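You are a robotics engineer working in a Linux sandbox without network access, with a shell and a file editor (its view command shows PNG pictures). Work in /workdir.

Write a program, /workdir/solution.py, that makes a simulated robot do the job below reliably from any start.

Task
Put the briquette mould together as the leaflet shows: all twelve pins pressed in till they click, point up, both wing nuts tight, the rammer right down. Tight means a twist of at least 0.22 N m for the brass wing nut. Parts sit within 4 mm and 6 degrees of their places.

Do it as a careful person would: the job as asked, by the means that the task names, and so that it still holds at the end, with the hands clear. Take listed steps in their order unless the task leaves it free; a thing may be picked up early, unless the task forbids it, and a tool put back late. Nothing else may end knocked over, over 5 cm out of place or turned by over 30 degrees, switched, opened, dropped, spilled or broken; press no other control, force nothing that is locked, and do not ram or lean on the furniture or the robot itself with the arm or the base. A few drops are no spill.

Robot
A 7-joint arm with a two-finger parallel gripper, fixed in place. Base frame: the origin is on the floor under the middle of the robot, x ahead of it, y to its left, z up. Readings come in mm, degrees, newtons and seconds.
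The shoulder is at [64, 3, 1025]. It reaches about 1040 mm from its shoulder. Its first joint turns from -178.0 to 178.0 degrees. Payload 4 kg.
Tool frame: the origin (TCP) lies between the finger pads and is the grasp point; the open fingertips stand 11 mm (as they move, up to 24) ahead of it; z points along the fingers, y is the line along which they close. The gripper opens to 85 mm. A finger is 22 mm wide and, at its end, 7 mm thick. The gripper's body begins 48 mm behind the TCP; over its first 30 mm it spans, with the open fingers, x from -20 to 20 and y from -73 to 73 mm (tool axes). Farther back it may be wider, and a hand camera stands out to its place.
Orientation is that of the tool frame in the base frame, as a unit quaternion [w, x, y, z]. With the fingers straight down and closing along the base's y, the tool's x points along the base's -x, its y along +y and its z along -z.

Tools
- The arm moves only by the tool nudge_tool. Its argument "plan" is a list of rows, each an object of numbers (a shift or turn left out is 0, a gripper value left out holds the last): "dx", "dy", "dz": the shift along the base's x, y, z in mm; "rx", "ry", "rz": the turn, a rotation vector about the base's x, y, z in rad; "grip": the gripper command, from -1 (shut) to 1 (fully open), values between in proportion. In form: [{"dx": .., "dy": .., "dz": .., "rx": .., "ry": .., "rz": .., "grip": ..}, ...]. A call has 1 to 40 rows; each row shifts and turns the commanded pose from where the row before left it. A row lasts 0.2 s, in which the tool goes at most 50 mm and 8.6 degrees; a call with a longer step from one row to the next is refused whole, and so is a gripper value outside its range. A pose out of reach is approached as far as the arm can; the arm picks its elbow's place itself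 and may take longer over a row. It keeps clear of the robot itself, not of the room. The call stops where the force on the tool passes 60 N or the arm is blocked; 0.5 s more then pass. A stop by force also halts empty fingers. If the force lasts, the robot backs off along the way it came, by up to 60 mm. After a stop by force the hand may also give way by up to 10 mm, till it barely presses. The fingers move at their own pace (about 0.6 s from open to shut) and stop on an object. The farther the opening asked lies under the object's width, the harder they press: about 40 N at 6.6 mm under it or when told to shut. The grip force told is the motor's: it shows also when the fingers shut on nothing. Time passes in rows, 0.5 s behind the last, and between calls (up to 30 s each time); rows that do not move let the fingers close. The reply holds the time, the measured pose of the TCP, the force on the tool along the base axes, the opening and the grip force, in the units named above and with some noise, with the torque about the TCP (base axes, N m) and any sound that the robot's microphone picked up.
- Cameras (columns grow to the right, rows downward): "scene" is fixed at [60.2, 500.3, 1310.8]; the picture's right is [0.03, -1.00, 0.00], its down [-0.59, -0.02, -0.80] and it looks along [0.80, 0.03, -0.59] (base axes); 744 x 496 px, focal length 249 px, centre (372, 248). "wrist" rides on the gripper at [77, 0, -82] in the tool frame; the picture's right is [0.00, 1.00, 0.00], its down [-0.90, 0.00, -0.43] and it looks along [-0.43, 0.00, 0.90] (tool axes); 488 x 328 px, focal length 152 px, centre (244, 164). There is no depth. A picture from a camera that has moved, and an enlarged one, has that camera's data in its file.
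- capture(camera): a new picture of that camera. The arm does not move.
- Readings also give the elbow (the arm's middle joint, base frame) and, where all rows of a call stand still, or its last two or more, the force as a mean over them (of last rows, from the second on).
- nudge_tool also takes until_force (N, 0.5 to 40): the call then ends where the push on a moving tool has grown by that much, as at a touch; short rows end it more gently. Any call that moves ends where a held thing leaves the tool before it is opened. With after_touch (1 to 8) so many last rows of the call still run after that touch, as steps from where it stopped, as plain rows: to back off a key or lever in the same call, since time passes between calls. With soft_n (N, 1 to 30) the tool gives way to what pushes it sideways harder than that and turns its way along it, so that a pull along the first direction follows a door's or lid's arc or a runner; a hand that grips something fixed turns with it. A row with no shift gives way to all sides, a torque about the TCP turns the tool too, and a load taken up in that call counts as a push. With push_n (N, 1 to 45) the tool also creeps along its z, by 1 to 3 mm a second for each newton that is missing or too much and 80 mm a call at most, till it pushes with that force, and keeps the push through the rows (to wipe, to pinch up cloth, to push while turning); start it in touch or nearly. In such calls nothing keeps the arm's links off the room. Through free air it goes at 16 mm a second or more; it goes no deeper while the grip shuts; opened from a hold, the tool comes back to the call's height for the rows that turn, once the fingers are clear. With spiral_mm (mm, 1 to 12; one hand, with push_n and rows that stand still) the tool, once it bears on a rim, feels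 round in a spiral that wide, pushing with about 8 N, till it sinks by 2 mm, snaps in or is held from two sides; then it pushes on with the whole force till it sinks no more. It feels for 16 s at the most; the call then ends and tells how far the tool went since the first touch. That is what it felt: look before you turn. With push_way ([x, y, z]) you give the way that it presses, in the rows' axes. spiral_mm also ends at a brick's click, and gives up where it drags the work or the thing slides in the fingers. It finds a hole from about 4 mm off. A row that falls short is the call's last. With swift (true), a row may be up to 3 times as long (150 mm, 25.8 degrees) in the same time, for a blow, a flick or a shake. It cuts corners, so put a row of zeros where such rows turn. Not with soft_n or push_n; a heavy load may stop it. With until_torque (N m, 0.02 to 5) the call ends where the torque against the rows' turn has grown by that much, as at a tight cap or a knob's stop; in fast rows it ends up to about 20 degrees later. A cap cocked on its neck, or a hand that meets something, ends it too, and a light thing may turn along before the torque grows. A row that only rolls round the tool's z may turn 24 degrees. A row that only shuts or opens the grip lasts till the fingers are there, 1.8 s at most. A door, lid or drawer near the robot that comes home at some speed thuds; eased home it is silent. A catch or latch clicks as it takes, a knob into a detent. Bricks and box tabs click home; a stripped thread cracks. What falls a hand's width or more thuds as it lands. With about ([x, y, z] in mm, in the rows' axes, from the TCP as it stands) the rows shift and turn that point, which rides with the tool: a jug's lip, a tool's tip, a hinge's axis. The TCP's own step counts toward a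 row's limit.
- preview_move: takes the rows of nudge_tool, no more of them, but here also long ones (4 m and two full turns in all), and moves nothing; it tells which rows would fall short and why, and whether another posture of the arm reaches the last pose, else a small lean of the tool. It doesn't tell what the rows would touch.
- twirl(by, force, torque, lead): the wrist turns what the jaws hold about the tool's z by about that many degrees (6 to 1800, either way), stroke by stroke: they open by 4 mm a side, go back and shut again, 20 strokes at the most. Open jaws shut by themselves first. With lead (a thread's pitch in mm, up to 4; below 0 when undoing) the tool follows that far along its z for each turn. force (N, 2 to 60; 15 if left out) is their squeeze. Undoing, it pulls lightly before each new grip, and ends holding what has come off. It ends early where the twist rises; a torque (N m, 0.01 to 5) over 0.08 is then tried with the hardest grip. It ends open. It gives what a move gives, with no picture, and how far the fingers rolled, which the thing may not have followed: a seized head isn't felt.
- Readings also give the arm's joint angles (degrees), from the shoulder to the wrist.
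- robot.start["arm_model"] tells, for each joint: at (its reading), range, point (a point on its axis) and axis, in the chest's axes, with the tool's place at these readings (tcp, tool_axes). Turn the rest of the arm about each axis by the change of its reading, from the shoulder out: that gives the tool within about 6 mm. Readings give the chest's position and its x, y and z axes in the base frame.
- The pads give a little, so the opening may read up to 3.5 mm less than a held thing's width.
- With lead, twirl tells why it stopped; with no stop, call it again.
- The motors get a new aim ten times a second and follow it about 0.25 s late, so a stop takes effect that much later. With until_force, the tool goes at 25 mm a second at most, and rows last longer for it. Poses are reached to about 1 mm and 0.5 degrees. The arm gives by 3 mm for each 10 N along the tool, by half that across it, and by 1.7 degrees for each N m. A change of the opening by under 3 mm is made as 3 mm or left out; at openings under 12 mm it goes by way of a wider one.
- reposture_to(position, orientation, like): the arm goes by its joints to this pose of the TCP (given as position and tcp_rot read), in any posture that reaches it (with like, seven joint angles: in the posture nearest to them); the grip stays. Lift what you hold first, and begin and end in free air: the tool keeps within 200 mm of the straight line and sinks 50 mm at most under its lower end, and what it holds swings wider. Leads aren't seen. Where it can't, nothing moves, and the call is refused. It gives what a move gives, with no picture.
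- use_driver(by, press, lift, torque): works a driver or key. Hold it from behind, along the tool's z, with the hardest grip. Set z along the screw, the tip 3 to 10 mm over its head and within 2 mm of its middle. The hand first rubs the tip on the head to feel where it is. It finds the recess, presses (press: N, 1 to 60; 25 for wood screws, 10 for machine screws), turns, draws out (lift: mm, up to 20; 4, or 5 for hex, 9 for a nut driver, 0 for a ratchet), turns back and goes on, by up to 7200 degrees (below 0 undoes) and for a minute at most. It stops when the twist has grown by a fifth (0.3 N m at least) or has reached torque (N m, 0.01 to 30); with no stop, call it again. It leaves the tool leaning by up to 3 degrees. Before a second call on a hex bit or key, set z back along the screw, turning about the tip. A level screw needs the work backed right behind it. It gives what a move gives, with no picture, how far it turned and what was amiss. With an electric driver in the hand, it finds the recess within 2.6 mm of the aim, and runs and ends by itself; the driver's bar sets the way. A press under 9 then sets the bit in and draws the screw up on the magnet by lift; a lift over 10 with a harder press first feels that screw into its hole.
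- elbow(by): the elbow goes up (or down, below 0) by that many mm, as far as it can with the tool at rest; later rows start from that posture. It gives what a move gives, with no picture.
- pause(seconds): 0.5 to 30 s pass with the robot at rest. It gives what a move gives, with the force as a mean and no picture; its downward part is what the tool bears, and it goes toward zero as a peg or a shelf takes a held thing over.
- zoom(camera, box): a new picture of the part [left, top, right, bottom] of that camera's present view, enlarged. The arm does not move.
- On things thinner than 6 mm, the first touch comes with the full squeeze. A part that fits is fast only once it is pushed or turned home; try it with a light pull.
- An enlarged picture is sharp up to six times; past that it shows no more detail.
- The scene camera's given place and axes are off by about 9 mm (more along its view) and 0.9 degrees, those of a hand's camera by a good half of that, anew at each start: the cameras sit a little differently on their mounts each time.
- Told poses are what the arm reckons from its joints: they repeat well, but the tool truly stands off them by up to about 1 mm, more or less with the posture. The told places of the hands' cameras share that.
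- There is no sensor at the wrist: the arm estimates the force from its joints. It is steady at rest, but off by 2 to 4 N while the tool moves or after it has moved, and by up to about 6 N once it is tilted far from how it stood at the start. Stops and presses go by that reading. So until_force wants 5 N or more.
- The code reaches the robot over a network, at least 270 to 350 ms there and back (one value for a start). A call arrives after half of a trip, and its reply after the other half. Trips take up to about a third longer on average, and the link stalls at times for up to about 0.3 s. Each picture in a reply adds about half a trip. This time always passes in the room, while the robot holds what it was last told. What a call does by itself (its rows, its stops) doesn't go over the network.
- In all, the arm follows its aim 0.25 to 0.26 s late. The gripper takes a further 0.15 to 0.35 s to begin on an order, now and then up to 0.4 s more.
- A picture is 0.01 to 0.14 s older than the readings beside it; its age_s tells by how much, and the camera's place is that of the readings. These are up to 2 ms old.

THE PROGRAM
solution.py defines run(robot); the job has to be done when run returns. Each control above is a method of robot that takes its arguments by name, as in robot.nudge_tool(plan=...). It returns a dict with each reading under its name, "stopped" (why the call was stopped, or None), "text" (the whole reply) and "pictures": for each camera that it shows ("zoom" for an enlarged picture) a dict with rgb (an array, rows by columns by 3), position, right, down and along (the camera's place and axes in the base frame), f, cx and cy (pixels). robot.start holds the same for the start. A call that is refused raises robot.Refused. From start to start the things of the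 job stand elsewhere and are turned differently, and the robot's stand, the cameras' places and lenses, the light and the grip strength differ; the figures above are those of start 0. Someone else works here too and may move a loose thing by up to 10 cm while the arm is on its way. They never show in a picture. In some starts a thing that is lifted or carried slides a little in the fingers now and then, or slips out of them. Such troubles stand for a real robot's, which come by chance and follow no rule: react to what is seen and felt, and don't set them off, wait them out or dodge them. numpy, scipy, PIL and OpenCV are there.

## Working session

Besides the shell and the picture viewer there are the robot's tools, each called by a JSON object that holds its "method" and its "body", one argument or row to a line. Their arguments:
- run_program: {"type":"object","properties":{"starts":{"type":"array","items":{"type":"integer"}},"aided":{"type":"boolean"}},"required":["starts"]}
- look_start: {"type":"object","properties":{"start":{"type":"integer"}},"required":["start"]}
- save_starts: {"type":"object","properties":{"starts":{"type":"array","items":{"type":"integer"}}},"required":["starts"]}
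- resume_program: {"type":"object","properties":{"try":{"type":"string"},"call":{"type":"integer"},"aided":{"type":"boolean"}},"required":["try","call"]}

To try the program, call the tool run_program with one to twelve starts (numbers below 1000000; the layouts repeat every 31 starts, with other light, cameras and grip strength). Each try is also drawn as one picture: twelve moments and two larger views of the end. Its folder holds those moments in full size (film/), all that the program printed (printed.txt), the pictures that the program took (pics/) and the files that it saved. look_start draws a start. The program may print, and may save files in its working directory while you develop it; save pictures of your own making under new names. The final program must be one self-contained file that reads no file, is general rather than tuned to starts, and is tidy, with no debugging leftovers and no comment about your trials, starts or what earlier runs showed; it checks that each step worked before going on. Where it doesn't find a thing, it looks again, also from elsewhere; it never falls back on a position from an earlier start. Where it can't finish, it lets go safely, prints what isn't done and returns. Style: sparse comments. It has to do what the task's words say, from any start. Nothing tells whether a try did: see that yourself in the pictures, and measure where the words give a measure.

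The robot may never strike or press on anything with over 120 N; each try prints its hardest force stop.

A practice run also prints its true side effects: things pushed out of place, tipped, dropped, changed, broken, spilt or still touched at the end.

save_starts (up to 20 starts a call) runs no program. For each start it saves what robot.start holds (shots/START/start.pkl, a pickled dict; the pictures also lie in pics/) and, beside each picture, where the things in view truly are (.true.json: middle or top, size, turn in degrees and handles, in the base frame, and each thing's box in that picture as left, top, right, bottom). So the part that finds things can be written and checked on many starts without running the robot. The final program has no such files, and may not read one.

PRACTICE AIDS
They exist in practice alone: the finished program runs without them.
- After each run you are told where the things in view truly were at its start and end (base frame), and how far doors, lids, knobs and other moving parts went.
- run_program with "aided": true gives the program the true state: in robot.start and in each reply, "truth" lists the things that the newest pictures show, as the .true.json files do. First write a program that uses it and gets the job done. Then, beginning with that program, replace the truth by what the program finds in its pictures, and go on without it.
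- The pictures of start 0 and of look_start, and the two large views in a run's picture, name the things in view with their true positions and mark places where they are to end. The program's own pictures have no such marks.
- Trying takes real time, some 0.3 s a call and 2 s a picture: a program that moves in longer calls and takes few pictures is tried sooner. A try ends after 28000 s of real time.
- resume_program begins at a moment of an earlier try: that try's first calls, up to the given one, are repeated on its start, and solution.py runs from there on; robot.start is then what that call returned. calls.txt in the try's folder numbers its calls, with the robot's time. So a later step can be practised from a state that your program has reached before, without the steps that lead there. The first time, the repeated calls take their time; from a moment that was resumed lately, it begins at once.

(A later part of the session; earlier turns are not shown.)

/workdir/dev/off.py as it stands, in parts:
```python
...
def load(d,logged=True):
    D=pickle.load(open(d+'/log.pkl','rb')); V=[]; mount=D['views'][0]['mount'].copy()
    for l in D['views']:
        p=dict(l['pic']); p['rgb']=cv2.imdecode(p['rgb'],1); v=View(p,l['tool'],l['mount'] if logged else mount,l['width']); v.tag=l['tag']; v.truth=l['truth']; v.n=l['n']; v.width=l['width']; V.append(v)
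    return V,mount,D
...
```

```bash
cd /workdir && cat src/b_view.py src/d_nut.py; cat dev/off.py; ls runs; cat /tmp/t8.py
```

```text
# ---------------------------------------------------------------- pictures

class View:
    """A picture with its camera's pose. A wrist picture follows the shared mount, which gets calibrated."""

    def __init__(self, pic, tool=None, mount=None, width=85.0):
        self.rgb = cv2.GaussianBlur(pic["rgb"].astype(np.float32), (0, 0), 0.7)
        self.f, self.centre = pic["f"], np.array([pic["cx"], pic["cy"]]) - 0.5
        self.told = shift(*pic["position"])
        self.told[:3, :3] = Rotation.from_matrix(np.array([pic["right"], pic["down"], pic["along"]]).T).as_matrix()
        self.tool, self.mount = tool, mount
        self.free = np.ones(self.rgb.shape[:2], np.float32)
        if tool is not None:
            self.hide_fingers(width)

    @property
    def pose(self):
        return self.told if self.tool is None else self.tool @ self.mount

    @property
    def eye(self):
        return self.pose[:3, 3]

    def project(self, P, pose=None):
        T = self.pose if pose is None else pose
        c = (np.asarray(P, float) - T[:3, 3]) @ T[:3, :3]
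        return self.f * c[..., :2] / np.maximum(c[..., 2:], 1.0) + self.centre

    def on_plane(self, uv, z):
        T = self.pose
        uv = np.asarray(uv, float)
        d = np.concatenate([(uv - self.centre) / self.f, np.ones_like(uv[..., :1])], -1) @ T[:3, :3].T
        return T[:3, 3] + d * (z - T[2, 3]) / np.minimum(d[..., 2:], -1e-3)

    def scale(self, p):
        return self.f / norm(self.eye - p)

    def hide(self, P):
        cv2.fillConvexPoly(self.free, cv2.convexHull(np.clip(self.project(P), -9e3, 9e3).astype(np.int32)), 0)

    def hide_fingers(self, width):
        tip, w = tip_ahead(width), width / 2
        for s in (-1, 1):
            self.hide(apply(self.tool, box((-12.5, 12.5), (s * (w - 1.5), s * (w + 15)), (tip - 42, tip + 1.5))))
            self.hide(apply(self.tool, box((-21, 21), (s * (w - 2), s * (w + 34)), (tip - 52, tip - 36))))
            self.hide(apply(self.tool, np.r_[box((-21, 21), (s * (w - 2), s * (w + 34)), (tip - 50,)),
                                             box((-21, 21), (0, s * 72), (-65,))]))

    def sample(self, image, uv):
        uv = np.clip(uv, -9e3, 9e3).astype(np.float32)
        flat = uv.reshape(uv.shape[0], -1, 2)
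        out = cv2.remap(image, flat[..., 0], flat[..., 1], cv2.INTER_LINEAR, borderMode=cv2.BORDER_CONSTANT)
        return out.reshape(uv.shape[:-1] + image.shape[2:])

    def plan(self, centre, half, step):
        """The picture redrawn from straight above on the level of centre: colours, validity, places."""
        g = np.arange(-half, half + step / 2, step)
        P = np.stack(np.broadcast_arrays(centre[0] + g[None, :], centre[1] + g[:, None], centre[2]), -1)
        uv = self.project(P)
        blur = 0.4 * step * self.scale(centre)
        rgb = cv2.GaussianBlur(self.rgb, (0, 0), blur) if blur > 0.7 else self.rgb
        return self.sample(rgb, uv), self.sample(self.free, uv) > 0.99, P


def greenness(rgb):
    return (rgb[..., 1] - rgb[..., 0]) / 300


def redness(rgb):
    return (rgb[..., 0] - 2 * rgb[..., 1] + rgb[..., 2]) / (rgb[..., 0] + 30)


def steeliness(rgb):
    return (rgb[..., 2] - 0.9 * rgb[..., 1] + 0.18 * rgb[..., 0]) / (rgb[..., 1] + 25) / 2


def brassiness(rgb):
    return (rgb[..., 1] - rgb[..., 2]) / (np.maximum(rgb[..., 0], rgb[..., 1]) + 12)


class Shape:
    """Edges of a part as seen from above: points with the level direction that leads off the part."""
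    TOP, FAR, NEAR, INNER = range(4)

    def __init__(self, tint=None, level=0.0, period=360):
        self.tint, self.level, self.period = tint, level, period
        self.P, self.out, self.kind, self.rods = np.zeros((0, 3)), np.zeros((0, 3)), np.zeros(0), []

    def add(self, P, out, kind):
        self.P, self.out = np.r_[self.P, P], np.r_[self.out, np.broadcast_to(out, P.shape)]
        self.kind = np.r_[self.kind, np.full(len(P), kind)]

    def ring(self, c, r, kind=TOP, hole=False, keep=None):
        out = polar(1.0, np.linspace(0, 360, int(np.clip(2.2 * r, 18, 110)), endpoint=False))
        if keep is not None:
            out = out[keep(r * out)]
        self.add(np.asarray(c) + r * out, -out if hole else out, kind)

    def line(self, *corners, kind=TOP):
        """Straight edges that have the part on their left."""
        for a, b in zip(corners, corners[1:]):
            self.add(np.linspace(a, b, int(norm(b - a) / 3) + 2), np.cross(b - a, UP) / norm(b - a), kind)

    def rod(self, c, r, z0, z1, sides=True, taper=0.0):
        self.rods.append((np.asarray(c, float)[:2], r, z0, z1, sides, taper))

    def seen_from(self, eye):
        facing = ((eye - self.P) * self.out).sum(1) > 0
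        keep = (self.kind == self.TOP) | ((self.kind == self.NEAR) == facing)
        P, out = self.P[keep], self.out[keep]
        along = np.cross(UP, out)
        for c, r, z0, z1, sides, taper in self.rods:
            cosine = (r - taper * (eye[2] - z0)) / max(gap(eye, c), 1e-6)
            if sides and abs(cosine) < 0.8:
                rise = np.linspace(1, z1 - z0 - 1, int((z1 - z0) / (1.2 if taper else 3)) + 1)[:, None]
                for s in (-1, 1):
                    o = np.tile(polar(1.0, heading(eye[:2] - c) + s * np.degrees(np.arccos(cosine))), (len(rise), 1))
                    P, out = np.r_[P, np.r_[c, z0] + (r - taper * rise) * o + rise * UP], np.r_[out, o]
                    along = np.r_[along, UP - taper * o]
        clear = np.ones(len(P), bool)
        d = eye - P
        for c, r, z0, z1, _, taper in self.rods:
            r -= taper * (z1 - z0)
            t = ((c - P[:, :2]) * d[:, :2]).sum(1) / ((d[:, :2] ** 2).sum(1) + 1e-9)
            lo, hi = np.maximum((z0 - P[:, 2]) / d[:, 2], 0), (z1 - P[:, 2]) / d[:, 2]
            nearest = gap(P + np.clip(t, lo, hi)[:, None] * d, c)
            clear &= (hi < 1e-3) | (nearest > np.where(gap(P, c) > r + 0.1, r + 0.7, r - 0.1))
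        return P[clear], along[clear], out[clear]


class Solid:
    """A part made of convex pieces, known by its outline from wherever it is seen."""

    def __init__(self, pieces, tint=None):
        self.pieces, self.tint, self.middle = pieces, tint, np.concatenate(pieces).mean(0)

    def seen_from(self, eye):
        ahead = (self.middle - eye) / norm(self.middle - eye)
        axes = np.linalg.svd(ahead[None])[2][1:]

        def flat(P):
            return (200 * (P - eye) @ axes.T / ((P - eye) @ ahead)[:, None]).astype(np.float32)
        hulls = [P[cv2.convexHull(flat(P), returnPoints=False)[:, 0]] for P in self.pieces]
        points, along = [], []
        for hull in hulls:
            others = [flat(h) for h in hulls if h is not hull]
            for a, b in zip(hull, np.roll(hull, -1, 0)):
                n = min(int(norm(b - a) / 1.5 + 0.5), 16)
                P = a + np.outer(np.arange(n) + 0.5, b - a) / max(n, 1)
                for p, uv in zip(P, flat(P).tolist() if n else ()):
                    if all(cv2.pointPolygonTest(h, uv, True) < -0.6 for h in others):
                        points.append(p)
                        along.append((b - a) / norm(b - a))
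        points, along = np.reshape(points, (-1, 3)), np.reshape(along, (-1, 3))
        out = np.cross(along, ahead)
        return points, along, out * np.sign((out * (points - self.middle)).sum(1))[:, None]


def find_edges(view, shape, T, span):
    """Looks across each edge of the shape, span mm either way: its points, their normals and finds in the picture."""
    P, along, out = shape.seen_from(apply(inv(T), view.eye))
    uv = view.project(apply(T, P))
    t = view.project(apply(T, P + along)) - uv
    t /= norm(t, axis=1)[:, None] + 1e-9
    n = t[:, ::-1] * [1, -1]
    n *= np.where(((view.project(apply(T, P + out)) - uv) * n).sum(1) < 0, -1, 1)[:, None]
    reach = max(span * view.scale(T[:3, 3]), 2.0)
    s = np.arange(-int(reach) - 2, int(reach) + 3.0)
    grid = uv[:, None, None] + s[:, None, None] * n[:, None, None] + np.array([-1.5, 0, 1.5])[:, None] * t[:, None, None]
    if not len(P):
        return P, n, uv, np.zeros(0)
    ok = view.sample(view.free, grid).min((1, 2)) > 0.99
    line = view.sample(view.rgb, grid).mean(2)
    if shape.tint:
        line = shape.tint(line)
        step = np.maximum(line[:, :-2] - line[:, 2:], 0)
    else:
        step = norm(line[:, :-2] - line[:, 2:], axis=2) / (line[:, 1:-1].sum(2) + 90)
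    s, rows = s[1:-1], np.arange(len(P))
    peak = (step[:, 1:-1] >= step[:, :-2]) & (step[:, 1:-1] >= step[:, 2:])
    k = 1 + np.argmax(peak * np.sqrt(step[:, 1:-1]) * np.exp(-0.5 * (s[1:-1] / reach) ** 2), 1)
    a, b, c = step[rows, k - 1], step[rows, k], step[rows, k + 1]
    at = s[k] + np.clip(0.5 * (a - c) / np.minimum(a - 2 * b + c, -1e-9), -0.5, 0.5)
    weight = np.clip(b / 0.025 - 0.4, 0, 1) * peak[rows, k - 1]
    return P[ok], n[ok], (uv + at[:, None] * n)[ok], weight[ok]


def edge_errors(view, found, T, pose=None):
    P, n, uv, _ = found
    return ((view.project(apply(T, P), pose) - uv) * n).sum(1) / view.scale(T[:3, 3])


def descend(errors, weights, prior, x, width, rounds=4):
    """Robust least squares: errors(x) beyond width count for nothing, x is held to 0 within prior."""
    for _ in range(rounds):
        e = errors(x)
        J = np.stack([(errors(x + 0.01 * d) - e) / 0.01 for d in np.eye(len(x))], 1)
        w = weights * np.clip(1 - (e / width) ** 2, 0, 1) ** 2
        hold = 1.0 / np.asarray(prior, float) ** 2
        x = x - np.linalg.solve(J.T @ (w[:, None] * J) + np.diag(hold), J.T @ (w * e) + hold * x)
    return x


RESTING = (30, 30, 0.3, 0.1, 0.1, 30)
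LEVEL = (30, 30, 10, 0.02, 0.02, 30)
FREE = (30, 30, 10, 10, 10, 30)


def fit(views, shape, T0, prior=RESTING, spans=(5, 3, 1.5, 1)):
    """The pose near T0 at which the shape's edges lie on the pictures', and the share of them that do."""
    x = np.zeros(6)
    for span in spans:
        found = [find_edges(v, shape, moved(T0, x), span) for v in views]
        weights = np.concatenate([f[3] for f in found])
        if len(weights) < 12:
            return T0, 0.0

        def errors(y):
            T = moved(T0, y)
            return np.concatenate([edge_errors(v, f, T) for v, f in zip(views, found)])
        x = descend(errors, weights, prior, x, 1.2 * span)
    close = max(0.45, 0.7 / min(v.scale(T0[:3, 3]) for v in views))
    return moved(T0, x), float((weights * (abs(errors(x)) < close)).mean())


def edge_field(rgb, valid, tint):
    """Edge directions as complex numbers of length up to 1; without a tint their angle is doubled."""
    rgb = cv2.GaussianBlur(rgb, (0, 0), 0.8)
    image = tint(rgb)[..., None] if tint else rgb
    gy, gx = np.gradient(image, axis=(0, 1))
    if tint:
        field = -(gx + 1j * gy)[..., 0]
        field /= abs(field) + 0.012
    else:
        field = ((gx + 1j * gy) ** 2).sum(2) / (rgb.sum(2) + 90) ** 2
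        field /= abs(field) + 0.012 ** 2
    return field * ndimage.binary_erosion(valid, iterations=3)


def peaks(score, apart, count):
    top = np.argwhere((score == ndimage.maximum_filter(score, apart)) & (score > 0))
    return [tuple(k) for k in top[np.argsort(-score[tuple(top.T)])[:count]]]


def search(views, shape, centre, half, step=2.0, count=3, apart=40):
    """Likely poses, best first and with their scores, of a part that stands at the height of centre."""
    plans = [v.plan(np.asarray(centre) + shape.level * UP, half, step) for v in views]
    field, P = np.mean([edge_field(rgb, valid, shape.tint) for rgb, valid, _ in plans], 0), plans[0][2]
    flat = (abs(shape.P[:, 2] - shape.level) < 1) & (shape.kind < shape.NEAR)
    at, out = shape.P[flat] @ [1, 1j, 0] / step, shape.out[flat] @ [1, 1j, 0]
    r, yaws, scores = int(abs(at).max()) + 2, np.arange(0, shape.period, 5.0), []
    for w in np.exp(1j * np.radians(yaws)):
        kernel = np.zeros((2 * r + 1, 2 * r + 1), complex)
        np.add.at(kernel, (np.rint((at * w).imag + r).astype(int), np.rint((at * w).real + r).astype(int)),
                  (out * w) ** (1 if shape.tint else 2) / len(at))
        scores.append(sum(cv2.filter2D(part(field).astype(np.float32), -1, part(kernel).astype(np.float32),
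                                       borderType=cv2.BORDER_CONSTANT) for part in (np.real, np.imag)))
    best, which = np.max(scores, 0), np.argmax(scores, 0)
    return [(stand(P[k] - shape.level * UP, yaws[which[k]]), float(best[k])) for k in peaks(best, int(apart / step), count)]


def calibrate(views, shape, T0, mount):
    """Corrects the camera's mount, in place, so that all views agree on one pose of the shape."""
    told, x = mount.copy(), np.zeros(12)
    each = [fit([v], shape, T0, (30, 30, 10, 1, 1, 30), (9, 6, 4, 2.5, 1.5))[0] for v in views]
    for width in (30, 3, 1.5, 1, 0.7):
        found = [find_edges(v, shape, T, 1.2) for v, T in zip(views, each)]

        def errors(y):
            T, M = moved(T0, y[:6]), moved(told, y[6:])
            return np.concatenate([edge_errors(v, f, T, v.tool @ M) for v, f in zip(views, found)])
        weights = np.concatenate([f[3] for f in found])
        x = descend(errors, weights, (50, 50, 50, 0.05, 0.05, 30, 5, 5, 1, 1, 1, 1), x, width)
        if width < 30:
            mount[:] = moved(told, x[6:])
            each = [moved(T0, x[:6])] * len(views)
    return each[0], float((weights * (abs(errors(x)) < 0.6)).mean())


# A wing nut: origin under its hub, z along the thread, x through the wings.
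HUB_RADIUS, HUB_HIGH, WING_THICK = 8.3, 12.2, 3.7
WING = np.array([[7.0, 2.7], [13.8, 5.6], [20.6, 16.2], [18.8, 21.8], [12.3, 20.9], [7.0, 11.5]])
NUT_PIECES = [drum(HUB_RADIUS, 0, HUB_HIGH)] + [
    np.array([[s * x, y * WING_THICK / 2, z] for x, z in WING for y in (-1, 1)]) for s in (-1, 1)]
NUT_MIDDLE = np.array([0.0, 0.0, 11.0])
NUT = Solid(NUT_PIECES)
BULK["nut"] = NUT_PIECES


def nut_holds(points):
    """Ways to shut the fingers on a nut: the points that they would meet, the direction, and how far that is askew."""
    yield points[np.hypot(points[:, 0], points[:, 1]) < HUB_RADIUS + 0.1], np.array([0.0, 1.0, 0.0]), 0
    for askew in (0, -17, 17):
        yield points[points[:, 2] > HUB_HIGH + 1], polar(1.0, askew), abs(askew)
    for s in (-1, 1):
        along = np.array([0.517 * s, 0, 0.856])
        for askew in (0, -16, 16, -32, 32, -48, 48):
            yield points[points @ along > 15], turn(*askew * along)[:3, :3] @ [0.856 * s, 0, -0.517], abs(askew)


def brass_spots(view):
    """Labels of the patches that are yellower than the wood, and the yellowness they were cut at."""
    b = brassiness(view.rgb) * (view.free > 0)
    warm = b[(b > 0.1) & (view.rgb[..., 0] > 1.15 * view.rgb[..., 1])]
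    cut = max(np.median(warm) + 0.11, 0.3) if len(warm) > 0.1 * b.size else 0.33
    labels, _ = ndimage.label(ndimage.binary_closing(b > cut, iterations=1))
    return labels, b, cut


def spot_nuts(view, z):
    """Places at the height z where the picture shows brass of a nut's size."""
    labels, b, cut = brass_spots(view)
    joined = ndimage.label(ndimage.binary_dilation(labels > 0, iterations=2))[0] * (labels > 0)
    found = []
    for k, part in enumerate(ndimage.find_objects(joined), 1):
        v, u = np.nonzero(joined[part] == k)
        uv = np.c_[u + part[1].start, v + part[0].start]
        p = view.on_plane(uv.mean(0), z)
        scale = view.scale(p)
        if 90 < len(uv) / scale ** 2 < 900 and np.ptp(uv, axis=0).max() / scale < 70 and b[uv[:, 1], uv[:, 0]].max() > cut + 0.1:
            found.append(p)
    return found


def nut_outline(view, near):
    """The patch of brass nearest to that place, and the points of its outline."""
    labels, b, cut = brass_spots(view)
    scale, aim = view.scale(near), view.project(near)
    joined = ndimage.label(ndimage.binary_dilation(labels > 0, iterations=int(scale) + 1))[0] * (labels > 0)
    big = [k for k in range(1, joined.max() + 1) if 70 < (joined == k).sum() / scale ** 2 < 1200]
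    if not big:
        return None
    mask = joined == min(big, key=lambda k: norm(np.array(ndimage.center_of_mass(joined == k))[::-1] - aim))
    size = 2 * int(1.2 * scale) + 1
    mask = cv2.morphologyEx(mask.astype(np.uint8), cv2.MORPH_CLOSE, cv2.getStructuringElement(cv2.MORPH_ELLIPSE, (size, size)))
    mask = ndimage.binary_fill_holes(mask).astype(np.uint8)
    edge = np.concatenate(cv2.findContours(mask, cv2.RETR_EXTERNAL, cv2.CHAIN_APPROX_NONE)[0])[:, 0]
    edge = edge[cv2.erode(view.free, np.ones((5, 5)), borderValue=0)[edge[:, 1], edge[:, 0]] > 0]
    return (mask, edge[::len(edge) // 130 + 1].astype(float)) if len(edge) > 30 else None


def nut_hulls(view, T):
    return [cv2.convexHull(view.project(apply(T, P)).astype(np.float32))[:, 0] for P in NUT_PIECES]


def outline_errors(view, edge, T):
    distances = []
    for hull in nut_hulls(view, T):
        side = np.roll(hull, -1, 0) - hull
        n = side[:, ::-1] * [1, -1] / (norm(side, axis=1)[:, None] + 1e-9)
        distances.append((edge @ n.T - (hull * n).sum(1)).max(1))
    return (np.min(distances, 0) + 0.5) / view.scale(T[:3, 3])


def overlap(view, mask, T):
    drawn = np.zeros_like(mask)
    for hull in nut_hulls(view, T):
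        cv2.fillConvexPoly(drawn, np.clip(hull, -9e3, 9e3).astype(np.int32), 1)
    drawn[view.free == 0] = 0
    return np.count_nonzero(drawn & mask) / max(np.count_nonzero(drawn | mask), 1)


def match_outlines(seen, T0):
    middle, x = T0 @ shift(*NUT_MIDDLE), np.zeros(6)

    def errors(y):
        T = moved(middle, y) @ shift(*-NUT_MIDDLE)
        return np.concatenate([outline_errors(v, edge, T) for v, (_, edge) in seen])
    for width in (9, 4, 2, 1.2):
        x = descend(errors, 1.0, (30, 30, 30, 60, 60, 60), x, width, 3)
    return moved(middle, x) @ shift(*-NUT_MIDDLE)


def find_nut(views, near):
    """The pose of the nut that the views show near that place, and the share of its edges that match."""
    seen = [(v, o) for v in views if (o := nut_outline(v, near))]
    if len(seen) < 2:
        return None, 0.0
    A, rhs = 1e-4 * np.eye(3), 1e-4 * np.asarray(near)
    for v, (mask, _) in seen:
        ray = v.on_plane(ndimage.center_of_mass(mask)[::-1], near[2]) - v.eye
        across = np.eye(3) - np.outer(ray, ray) / (ray @ ray)
        A, rhs = A + across, rhs + across @ v.eye
    middle = np.linalg.solve(A, rhs)
    guesses = [stand(middle, yaw) @ turn(x=tip) @ turn(z=roll) @ shift(*-NUT_MIDDLE) for yaw in range(0, 360, 20)
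               for tip, roll in ((0, 0), (90, 0), (90, 30), (90, -30), (90, 65), (90, -65), (55, 0), (125, 0), (180, 0))]
    guesses.sort(key=lambda T: -sum(overlap(v, mask, T) for v, (mask, _) in seen))
    fits = [fit(views, NUT, match_outlines(seen, T), (5, 5, 5, 20, 20, 20), (2, 1.5, 1, 0.7)) for T in guesses[:7]]
    return max(fits, key=lambda found: found[1])


# offline helpers: loads the sources, turns old logs into Views
import sys,glob,pickle,numpy as np,cv2
sys.path.insert(0,'/workdir/dev')
from mont import mont
np.set_printoptions(precision=2,suppress=True,linewidth=200)
for _f in sorted(glob.glob('/workdir/src/[a-y]_*.py')): exec(compile(open(_f).read(),_f,'exec'))
M0=shift(77,0,-82); M0[:3,:3]=Rotation.from_matrix([[0,-0.9028,-0.430],[1,0,0],[0,-0.430,0.9028]]).as_matrix()
def oldviews(f):
    L=pickle.load(open(f,'rb')); mount=M0.copy(); out=[]
    for l in L:
        v=View(l['pic']); tool=v.told@inv(M0); b=tool[:3,3]-l['r']['position']; out.append((l,tool,b))
    b=np.mean([o[2] for o in out],0); V=[]
    for l,tool,_ in out:
        tool[:3,3]-=b; v=View(l['pic'],tool,mount,l['r']['gripper_width']); v.tag=l['tag']; v.truth=l['z'].get('truth'); V.append(v)
    return V,mount
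def draw(v,shape=None,T=None,k=2,span=None):
    im=cv2.resize(np.clip(v.rgb*(0.6+0.4*v.free[...,None]),0,255).astype(np.uint8),None,fx=k,fy=k,interpolation=cv2.INTER_CUBIC)
    if shape is not None:
        P=shape.seen_from(apply(inv(T),v.eye))[0]
        for u in v.project(apply(T,P)): cv2.circle(im,tuple(np.clip(((u+.5)*k-.5)*16,-1e6,1e6).astype(int)),18,(255,0,255),-1,cv2.LINE_AA,4)
    return im
def ortho(v,T,half,ppm=4,grid=10):
    g=(np.arange(int(2*half*ppm))+.5)/ppm-half; U,W=np.meshgrid(g,-g)
    o=np.clip(v.sample(v.rgb,v.project(apply(T,np.stack([U,W,0*U],-1)))),0,255).astype(np.uint8).copy()
    for a in range(-int(half)//grid*grid,int(half)+1,grid):
        for b in range(-int(half)//grid*grid,int(half)+1,grid): cv2.circle(o,(int((a+half)*ppm),int((half-b)*ppm)),2 if a%(5*grid)==0 and b%(5*grid)==0 else 1,(255,0,255),-1)
    return o
def tr(v,name): return [t for t in v.truth if name in t['name']]
def pp(T): return '%s yaw %.1f lean %.1f'%(T[:3,3].round(2),yaw_of(T),lean_of(T))
def load(d,logged=True):
    D=pickle.load(open(d+'/log.pkl','rb')); V=[]; mount=D['views'][0]['mount'].copy()
    for l in D['views']:
        p=dict(l['pic']); p['rgb']=cv2.imdecode(p['rgb'],1); v=View(p,l['tool'],l['mount'] if logged else mount,l['width']); v.tag=l['tag']; v.truth=l['truth']; v.n=l['n']; v.width=l['width']; V.append(v)
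    return V,mount,D
SURVEY=['runs/009_start%d'%s for s in (0,2,3,5,6,8,9,11,14,16,17,19)]
def survey(d):
    V,mount,D=load(d,False); C=[v for v in V if v.tag=='cal']; T=D['state']['B']; sh=base_shape()
    T,q=calibrate(C,sh,T,mount); dz=D['state']['touch']-tip_ahead(0)-T[2,3]; mount[2,3]-=dz; T[2,3]+=dz
    C+=[v for v in V if v.tag in('over','area','rack')][:4]; T,q=calibrate(C,sh,T,mount)
    dz=D['state']['touch']-tip_ahead(0)-T[2,3]; mount[2,3]-=dz; T[2,3]+=dz
    G={}
    for v in V: G.setdefault(v.tag,[]).append(v)
    return G,T,q
def tpose(v,name,z=747):
    t=tr(v,name)[0]; return stand(t['centre'][:2]+[z],t['yaw'])
def note(*a): print('   ',*[np.round(x,1) if isinstance(x,(float,np.ndarray)) else x for x in a])
def truth(*a): return ''
def fakejob(d):
    G,B,q=survey(d); j=Job.__new__(Job); a=j.arm=Arm.__new__(Arm); a.shoulder=np.array([60,0,1025.]); a.aim=down(B[:3,3]+[0,0,150],45); a.mount=M0
    j.things={'base':B,'board':B@shift(0,60,-20),'rack':B@shift(-233.7,-4.8,65)}; j.seated=list(range(12)); j.fitted=set(); j.held=None; j.lost_at={}
    for n in ('lifter','barrel','rammer'):
        v=G[n][0]; j.things[n]=fit(G[n],Job.SHAPES[n],search([v],Job.SHAPES[n],tpose(v,n)[:3,3],110)[0][0],FREE,(8,5,3,1.5,1))[0]
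    return j,G
002_start0
003_start0
004_start0
005_start0
006_start0
007_start0
008_start1
008_start15
008_start16
008_start19
008_start4
008_start8
009_start0
009_start11
009_start14
009_start16
009_start17
009_start19
009_start2
009_start3
009_start5
009_start6
009_start8
009_start9
010_start0
010_start13
010_start5
010_start7
011_start0
012_start13
012_start7
013_start7
014_start7
015_start7
016_start7
017_start7
018_start7
019_start7
020_start1
020_start2
020_start3
020_start4
021_start0
021_start6
021_start9
exec(open('/tmp/t5.py').read().split("if __name__")[0])
E=[];Q=[]
for s,V,R,TP,c in cases():
    B=stand(c+polar(233.7,-45)+polar(4.8,45)+[0,0,20],-45)
    ground=Relief(c,734.6,[apply(B@shift(0,60,-20),BULK['board'][0]),apply(B@shift(-233.7,-4.8,65),BULK['rack'][0]),apply(B,BULK['base'][0])])
    out=[]
    for T,sc in spot_pins(R,c,135):
        mid=apply(T,[0,0,42.5]); k=min(TP,key=lambda k:norm(mid-k)); st=lean_of(T)<30
        q=fit_standing_pin(R,apply(T,[0,0,85]))[1] if st else 0
        out.append('%s%d%s:%d'%('S' if st else 'L',sc*100,'/%d'%(q*100) if st else '',norm(mid-k)))
    print(s,[sum((TP[k]['tilt']<30)==b and gap(k,c)<130 for k in TP) for b in(1,0)],' '.join(out))
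    C=[v for v in V if v.tag=='close']
    for i in range(0,len(C),3):
        vs=C[i:i+3]; k=min(TP,key=lambda k:norm(vs[1].project(np.array(k))-vs[1].free.shape[::-1]/np.array(2)))
        if TP[k]['tilt']<30: continue
        g=max((g for z in (6,16,26) for g in search(vs, lying_pin_shape(), np.r_[k[:2],746.6+z], 70, 1.5, 3, 14) if gap(g[0][:3,3],k)<14),key=lambda g:g[1])
        t0=time.time();T,q=fit_lying_pin(vs,ground,g[0][:3,3],yaw_of(g[0])); E.append(np.r_[apply(T,[0,0,42.5])-k,lean_of(T)-TP[k]['tilt'],q*10])
print(np.array(E).T.round(1),time.time()-t0)
sc=[]
for d in SURVEY:
    G,B,q=survey(d); v=G['rack'][0]; T,s=find_rack(v,apply(B,[-230,0,65]),170); sc.append('%.2f:%.1f'%(s,gap(T[:3,3],apply(B,[-233.7,-4.8,0]))))
print(*sc)
```

```bash
cd /workdir && cat > /tmp/j1.py <<'E'
import pickle,sys,numpy as np
np.set_printoptions(precision=0,suppress=True,linewidth=200)
exec(open('src/a_geom.py').read())
for d,a,b,st in [('runs/021_start6',0,9999,0),('runs/019_start7',0,9999,0)]:
    D=pickle.load(open(d+'/log.pkl','rb')); last=None; print(d)
    for n,name,kw,r in D['calls']:
        if 'joint angles' not in r: continue
        q=np.array(r['joint angles'])
        if last is None or abs(q-last)[[2,4]].max()>22 :
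            R=Rotation.from_quat(np.roll(r['tcp_rot'],-1)).as_matrix()
            print(n,q,np.array(r['position']),'z',(R[:,2]*100),np.array(r['elbow']),r['stopped']); last=q
E
python /tmp/j1.py | head -70; python - <<'E'
import pickle
s=pickle.load(open('/workdir/shots/0/start.pkl','rb'))
print(s['arm_model'])
E
```

```text
runs/021_start6
1 [54. 30. 10. 82. -5. 68.  5.] [396. 371. 963.] z [   0.    0. -100.] [ 189.  166. 1389.] None
4 [ 38.  48. -18.  53.  14.  81. 119.] [493. 435. 952.] z [  -0.    0. -100.] [ 309.  185. 1310.] None
8 [ 58.  27.  18.  91.  -8.  64. -32.] [382. 338. 952.] z [  -0.   -0. -100.] [ 166.  158. 1400.] None
14 [ 31.  44. -27.  81.  21.  60. 104.] [431. 390. 868.] z [   0.   -0. -100.] [ 309.  144. 1332.] None
16 [48. 40.  4. 82. -3. 58.  3.] [431. 389. 868.] z [  -0.    0. -100.] [ 245.  200. 1346.] None
48 [ 10.  31. -20.  95.  -2.  52.  78.] [470. 246. 906.] z [ -5.  20. -98.] [ 274.   33. 1385.] None
50 [ 82.  30.  23.  98.   1.  52. -77.] [303. 402. 906.] z [ 20.  -5. -98.] [  96.  207. 1390.] None
54 [ 11.  30. -20.  98.  -3.  51.  80.] [453. 250. 905.] z [ -6.  20. -98.] [ 266.   34. 1390.] None
56 [ 84.  32.  26.  95.  -2.  53. -75.] [305. 418. 906.] z [ 20.  -5. -98.] [  91.  221. 1382.] None
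58 [48. 32.  3. 91. -2. 58.  2.] [396. 351. 905.] z [  -0.   -0. -100.] [ 211.  161. 1383.] None
62 [ 85.  30.  28.  99.  -2.  51. -75.] [301. 396. 905.] z [ 20.  -5. -98.] [  83.  209. 1389.] None
64 [48. 29.  6. 95. -3. 56.  3.] [393. 328. 906.] z [   0.    0. -100.] [ 201.  150. 1391.] None
68 [ 85.  35.  29.  90.  -6.  55. -70.] [320. 444. 906.] z [ 20.  -5. -98.] [  89.  243. 1367.] None
70 [52. 34.  6. 85. -4. 61.  3.] [403. 378. 906.] z [  -0.   -1. -100.] [ 213.  184. 1371.] None
74 [ 86.  37.  31.  87.  -8.  56. -69.] [320. 457. 906.] z [ 20.  -4. -98.] [  85.  253. 1360.] None
76 [53. 36.  8. 82. -5. 62.  4.] [410. 392. 906.] z [   0.   -0. -100.] [ 214.  195. 1365.] None
80 [ 82.  36.  35.  90. -10.  56. -69.] [367. 408. 906.] z [ 20.  -8. -98.] [ 101.  249. 1362.] None
84 [ 12.  33.  -7.  90. -10.  56.  85.] [520. 209. 906.] z [ -3.  21. -98.] [ 284.   44. 1378.] None
86 [ 83.  36.  37.  90. -11.  56. -68.] [365. 407. 906.] z [ 20.  -8. -98.] [  98.  250. 1361.] None
90 [ 12.  33.  -8.  90. -10.  56.  86.] [521. 208. 906.] z [ -3.  21. -98.] [ 285.   43. 1378.] None
92 [ 25.  55.  21.  78. -54.  75. -44.] [531. 298. 818.] z [-29.  51. -81.] [ 376.  140. 1265.] None
97 [ 68.  38.  23.  99.  -6.  18. -19.] [480. 456. 872.] z [ 44.  24. -86.] [ 161.  241. 1354.] None
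98 [ 42.  44.  -5. 116.  18. -33.  -4.] [465. 505. 855.] z [ 41.  70. -59.] [ 278.  191. 1330.] None
103 [ 57.  58.  21.  42. -18.  82. -43.] [480. 517. 890.] z [  -0.    1. -100.] [ 258.  299. 1245.] None
115 [63. 42. -1. 73.  1. 64. 25.] [310. 509. 889.] z [   1.   -0. -100.] [ 193.  251. 1335.] None
130 [ 86.  37.  30.  86.  -7.  57. -69.] [315. 464. 905.] z [ 21.  -4. -98.] [  84.  255. 1358.] None
132 [54. 36.  7. 82. -5. 62.  4.] [401. 402. 906.] z [  -0.   -0. -100.] [ 213.  199. 1362.] None
142 [ 94.  33.  36.  96.  -8.  53. -69.] [277. 430. 906.] z [ 21.  -4. -98.] [  50.  231. 1376.] None
146 [ 24.  30.  -7.  96. -10.  53.  86.] [444. 286. 906.] z [ -7.  19. -98.] [ 252.   82. 1390.] None
148 [ 94.  32.  38.  99.  -9.  51. -68.] [283. 414. 906.] z [ 21.  -4. -98.] [  50.  224. 1381.] None
152 [ 23.  28.  -5.  98. -12.  52.  87.] [441. 268. 906.] z [ -6.  20. -98.] [ 244.   74. 1396.] None
166 [ 85.  40.  26.  83. -19.  62. -56.] [240. 502. 888.] z [  -0.    0. -100.] [  88.  269. 1347.] None
185 [ 26.  30.  -5.  96. -11.  53.  87.] [440. 291. 906.] z [ -7.  19. -98.] [ 250.   87. 1390.] None
191 [ 30.  37. -37.  92.  12.  54.  65.] [301. 431. 906.] z [-14.  15. -98.] [ 279.  119. 1364.] None
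193 [ 96.  36.   9.  83.   7.  58. -81.] [120. 536. 905.] z [ 20.   4. -98.] [  41.  250. 1363.] None
197 [ 33.  40. -33.  83.  11.  58.  67.] [332. 462. 906.] z [-14.  16. -98.] [ 290.  144. 1347.] None
199 [ 96.  25.  13. 104.   9.  50. -89.] [150. 421. 906.] z [ 21.  -0. -98.] [  48.  180. 1405.] None
203 [ 13.  27. -28. 104.   1.  49.  81.] [374. 287. 905.] z [-10.  18. -98.] [ 247.   38. 1400.] None
205 [ 68.  48.  11.  62.  -9.  71. -57.] [341. 541. 889.] z [  -0.   -0. -100.] [ 185.  290. 1303.] None
217 [ 61.  44. -13.  71.  10.  66.  15.] [278. 532. 888.] z [   0.    0. -100.] [ 207.  254. 1326.] None
244 [ 76.  35.  16.  87.   3.  57. -78.] [326. 450. 907.] z [ 20.  -5. -98.] [ 124.  233. 1369.] None
248 [ 10.  37. -27.  87.   5.  56.  72.] [490. 288. 906.] z [ -6.  20. -98.] [ 307.   40. 1363.] None
250 [100.  43.  29.  74.  -9.  63. -67.] [168. 572. 905.] z [ 21.   3. -98.] [  13.  287. 1329.] None
254 [ 45.  41. -13.  75.  -4.  61.  76.] [366. 488. 906.] z [-12.  17. -98.] [ 260.  191. 1342.] None
256 [ 86.  35.  40.  93. -13.  55. -65.] [356. 398. 906.] z [ 19.  -7. -98.] [  86.  246. 1365.] None
258 [ 51.  33.  18.  89. -11.  59.   9.] [438. 322. 906.] z [   0.    0. -100.] [ 209.  178. 1376.] None
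262 [108.  41.  53.  90. -24.  60. -57.] [235. 483. 906.] z [ 21.  -2. -98.] [ -19.  271. 1337.] None
264 [ 73.  38.  29.  83. -20.  64.  16.] [355. 436. 906.] z [  -0.    0. -100.] [ 144.  249. 1354.] None
280 [104.  36.  56. 101. -22.  54. -56.] [284. 400. 906.] z [ 20.  -5. -98.] [   5.  245. 1362.] None
282 [ 69.  30.  32.  98. -19.  57.  17.] [369. 335. 906.] z [   0.    0. -100.] [ 144.  199. 1386.] None
286 [ 96.  24.  17. 106.   7.  49. -88.] [169. 407. 906.] z [ 21.  -1. -98.] [  47.  173. 1408.] None
290 [ 14.  25. -21. 106.  -4.  48.  86.] [384. 262. 906.] z [ -9.  19. -98.] [ 232.   38. 1407.] None
306 [ 79.  38.   9.  72.  -6.  70. -49.] [208. 534. 939.] z [  -0.   -0. -100.] [ 115.  254. 1355.] None
314 [ 21.  35. -21.  89.   0.  55.  77.] [442. 336. 906.] z [ -9.  19. -98.] [ 287.   80. 1370.] None
316 [ 92.  35.  24.  89.  -2.  56. -75.] [235. 483. 906.] z [ 21.  -1. -98.] [  57.  241. 1370.] None
320 [ 22.  35. -20.  89.  -1.  55.  78.] [442. 338. 906.] z [ -9.  19. -98.] [ 284.   85. 1371.] None
327 [ 78.  57.  35.  74. -18.  46. -46.] [443. 515. 795.] z [ 30.  -0. -95.] [ 142.  344. 1253.] None
344 [79. 44.  1. 70. -1. 66. 35.] [179. 567. 887.] z [   0.   -0. -100.] [ 123.  286. 1327.] None
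355 [ 76.  34.  25.  83. -14.  67. -42.] [305. 449. 939.] z [   0.   -0. -100.] [ 121.  227. 1374.] None
363 [ 32.  37. -10.  83.  -7.  58.  81.] [442. 375. 907.] z [-10.  18. -98.] [ 275.  127. 1363.] None
365 [102.  44.  32.  74. -12.  63. -65.] [170. 569. 906.] z [ 21.   3. -98.] [   4.  288. 1327.] None
369 [46. 41. -9. 74. -6. 62. 78.] [369. 486. 906.] z [-13.  16. -98.] [ 255.  196. 1342.] None
383 [ 81.  55.  30.  52. -25.  78. -79.] [287. 600. 889.] z [   0.   -0. -100.] [ 122.  341. 1264.] None
395 [ 95.  25.  12. 105.   9.  50. -90.] [149. 420. 906.] z [ 21.   0. -98.] [  49.  177. 1407.] None
399 [ 13.  28. -29. 104.   2.  50.  80.] [376. 283. 906.] z [-10.  18. -98.] [ 249.   36. 1399.] None
401 [-18.  82. -60. 122. -11.   3. 135.] [300. 390. 793.] z [-27.  84. -47.] [ 453. -139. 1086.] None
406 [  34.   58.  -45.   56. -141.  -88.  133.] [445. 436. 890.] z [ -3. -16. -99.] [ 357.  191. 1254.] None
407 [  11.   87.  -70.   34. -154.  -85.   97.] [542. 445. 798.] z [-50.  50. -70.] [ 473.   73. 1056.] None
412 [  30.   65.  -55.   44. -132.  -87.   93.] [526. 463. 889.] z [   1.   -1. -100.] [ 393.  179. 1210.] None
{'at': [123.66, -42.65, 78.2, 85.55, 42.62, 101.18, 140.59], 'range': [[-175.0, 175.0], [-126.0, 126.0], [-175.0, 175.0], [2.0, 145.0], [-175.0, 175.0], [-117.0, 117.0], [-175.0, 175.0]], 'point': [[60.0, 0.0, -128.4], [64.5, 3.0, 0.0], [148.8, -112.1, 154.7], [224.1, -227.7, 313.7], [378.6, -94.9, 358.6], [458.8, -28.9, 379.3], [459.0, -28.8, 211.9]], 'axis': [[0.0, 0.0, 1.0], [-0.8324, -0.5542, 0.0], [-0.3755, 0.5639, -0.7355], [-0.5693, 0.4859, 0.6632], [-0.7583, -0.6219, -0.1953], [-0.6339, 0.7734, -0.0013], [-0.002, 0.0001, 1.0]], 'slides': [False, False, False, False, False, False, False], 'tcp': [459.3, -28.8, 69.8], 'tool_axes': [[-1.0, 0.0011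, -0.002], [0.0011, 1.0, -0.0001], [0.002, -0.0001, -1.0]]}
```

```bash
cd /workdir && cat > /tmp/j2.py <<'E'
import pickle,sys,numpy as np
np.set_printoptions(precision=0,suppress=True,linewidth=200)
D=pickle.load(open('runs/021_start6/log.pkl','rb')); k=0
for n,name,kw,r in D['calls']:
    if name=='nudge_tool' and (('out of reach' in r['text']) or (r['stopped'] and 'until_force' not in kw and 'left' not in r['stopped'])) and k<3:
        print(n,len(kw['plan']),r['text'][:900],'\n'); k+=1
print(len(D['calls']))
E
python /tmp/j2.py; tail -22 runs/021_start6/notes.txt | cut -c1-200; cat shots/0/pics/*scene.true.json | head -c 1800
```

```text
424 25 time_s: 872.5
position: [225.1, 586.5, 903.4]
tcp_rot: [0.001, 0.596, 0.803, -0.001]
force: [0.3, -0.3, -0.4]
moment: [0.02, 0.12, 0.19]
gripper_width: 26.0
finger_force: 0.0
joint angles: [51.1, 80.8, -108.0, 59.0, -88.8, -110.2, 175.5]
elbow: [330.9, 314.0, 1098.0]
out of reach, approached as far as the arm can: row 21 (row 21: joint 7 at its end (1 is at the shoulder); short by 11.0 mm and 6.0 degrees)
joints allow a turn about the tool's z of: [350.0, 0.0]
chest position: [-0.0, 0.1, 1024.7]
chest axes: [[1.0, 0.0, 0.0], [0.0, 1.0, 0.0], [0.0, 0.0, 1.0]] 

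425 3 time_s: 874.0
position: [224.2, 584.5, 925.4]
tcp_rot: [0.001, 0.6, 0.8, 0.001]
force: [1.8, 0.4, -0.7]
moment: [0.09, 0.26, 0.12]
gripper_width: 26.0
finger_force: 0.0
joint angles: [51.4, 78.5, -108.0, 57.7, -90.2, -111.3, 175.3]
elbow: [327.0, 313.1, 1115.2]
out of reach, approached as far as the arm can: row 2 (row 2: joint 7 at its end (1 is at the shoulder); short by 9.0 mm and 0.0 degrees)
joints allow a turn about the tool's z of: [350.0, 0.0]
chest position: [-0.0, 0.1, 1024.7]
chest axes: [[1.0, 0.0, 0.0], [0.0, 1.0, 0.0], [0.0, 0.0, 1.0]] 

426 3 time_s: 875.4
position: [222.7, 582.9, 944.7]
tcp_rot: [0.001, 0.603, 0.798, 0.001]
force: [0.0, 0.8, -0.8]
moment: [-0.02, -0.04, 0.02]
gripper_width: 26.0
finger_force: 0.0
joint angles: [53.5, 80.0, -116.5, 56.3, -83.4, -117.5, 175.3]
elbow: [317.9, 324.0, 1103.2]
out of reach, approached as far as the arm can: row 2 (row 2: joint 6, 7 at its end (1 is at the shoulder); short by 21.0 mm and 0.0 degrees)
joints allow a turn about the tool's z of: [350.0, 0.0]
chest position: [-0.0, 0.1, 1024.7]
chest axes: [[1.0, 0.0, 0.0], [0.0, 1.0, 0.0], [0.0, 0.0, 1.0]] 

471
[449 900] SNAG the hand was stopped on its way
[452 904] SNAG the hand was stopped on its way
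[455 907] SNAG the hand was stopped on its way
[458 910] SNAG the hand was stopped on its way
[461 914] SNAG the hand was stopped on its way
[464 917] SNAG the hand was stopped on its way
[467 920] SNAG the hand was stopped on its way
[470 923] SNAG the hand was stopped on its way
[471 924] Traceback (most recent call last):
  File "solution.py", line 1821, in guarded
    try: body(Spy(robot))
         ~~~~^^^^^^^^^^^^
  File "solution.py", line 1847, in body
    j.press_pins(); checkpoint(j,'pins')
    ~~~~~~~~~~~~^^
  File "solution.py", line 1525, in press_pins
    self.attempt(lambda: self.fit_pin(k), 16)
    ~~~~~~~~~~~~^^^^^^^^^^^^^^^^^^^^^^^^^^^^^
  File "solution.py", line 1326, in attempt
    raise Trouble(why)
<run_path>.Trouble: the hand was stopped on its way

{"time_s": 0.0, "things": [{"name": "briquette lifter", "centre": [725.0, 237.0, 767.0], "size": [118.0, 172.0, 40.0], "yaw": -45.0, "tilt": 0, "foot_top_z": [747.0, 787.0], "box": [432, 249, 480, 282]}, {"name": "mould barrel", "centre": [924.0, 195.0, 784.0], "size": [186.0, 110.0, 75.0], "yaw": -51.0, "tilt": 0, "foot_top_z": [747.0, 822.0], "box": [439, 212, 474, 244]}, {"name": "coal rammer", "centre": [517.0, 704.0, 805.0], "size": [100.0, 100.0, 116.0], "yaw": -73.0, "tilt": 0, "foot_top_z": [747.0, 863.0], "box": [287, 281, 324, 329]}, {"name": "core pin", "centre": [322.0, 562.0, 789.0], "size": [12.0, 12.0, 85.0], "yaw": -45.0, "tilt": 0, "foot_top_z": [747.0, 832.0], "box": [343, 365, 351, 387]}, {"name": "core pin", "centre": [353.0, 531.0, 789.0], "size": [12.0, 12.0, 85.0], "yaw": -45.0, "tilt": 0, "foot_top_z": [747.0, 832.0], "box": [360, 351, 366, 373]}, {"name": "core pin", "centre": [384.0, 500.0, 789.0], "size": [12.0, 12.0, 85.0], "yaw": -45.0, "tilt": 0, "foot_top_z": [747.0, 832.0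], "box": [375, 339, 381, 360]}, {"name": "core pin", "centre": [415.0, 469.0, 789.0], "size": [12.0, 12.0, 85.0], "yaw": -45.0, "tilt": 0, "foot_top_z": [747.0, 832.0], "box": [388, 327, 394, 348]}, {"name": "core pin", "centre": [357.0, 598.0, 789.0], "size": [12.0, 12.0, 85.0], "yaw": -45.0, "tilt": 0, "foot_top_z": [747.0, 832.0], "box": [329, 349, 337, 370]}, {"name": "core pin", "centre": [388.0, 567.0, 789.0], "size": [12.0, 12.0, 85.0], "yaw": -45.0, "tilt": 0, "foot_top_z": [747.0, 832.0], "box": [345, 336, 352, 357]}, {"name": "core pin", "centre": [419.0, 535.0, 789.0], "size": [12.0, 12.0, 85.0], "yaw": -45.0, "tilt": 0, "foot_top_z": [747.0, 832.0], "box": [360, 325, 366, 345]}, {"name": "core pin", "centre": [450.0, 504.0, 789.0], "size": [12.0, 12.0, 85.0],
```

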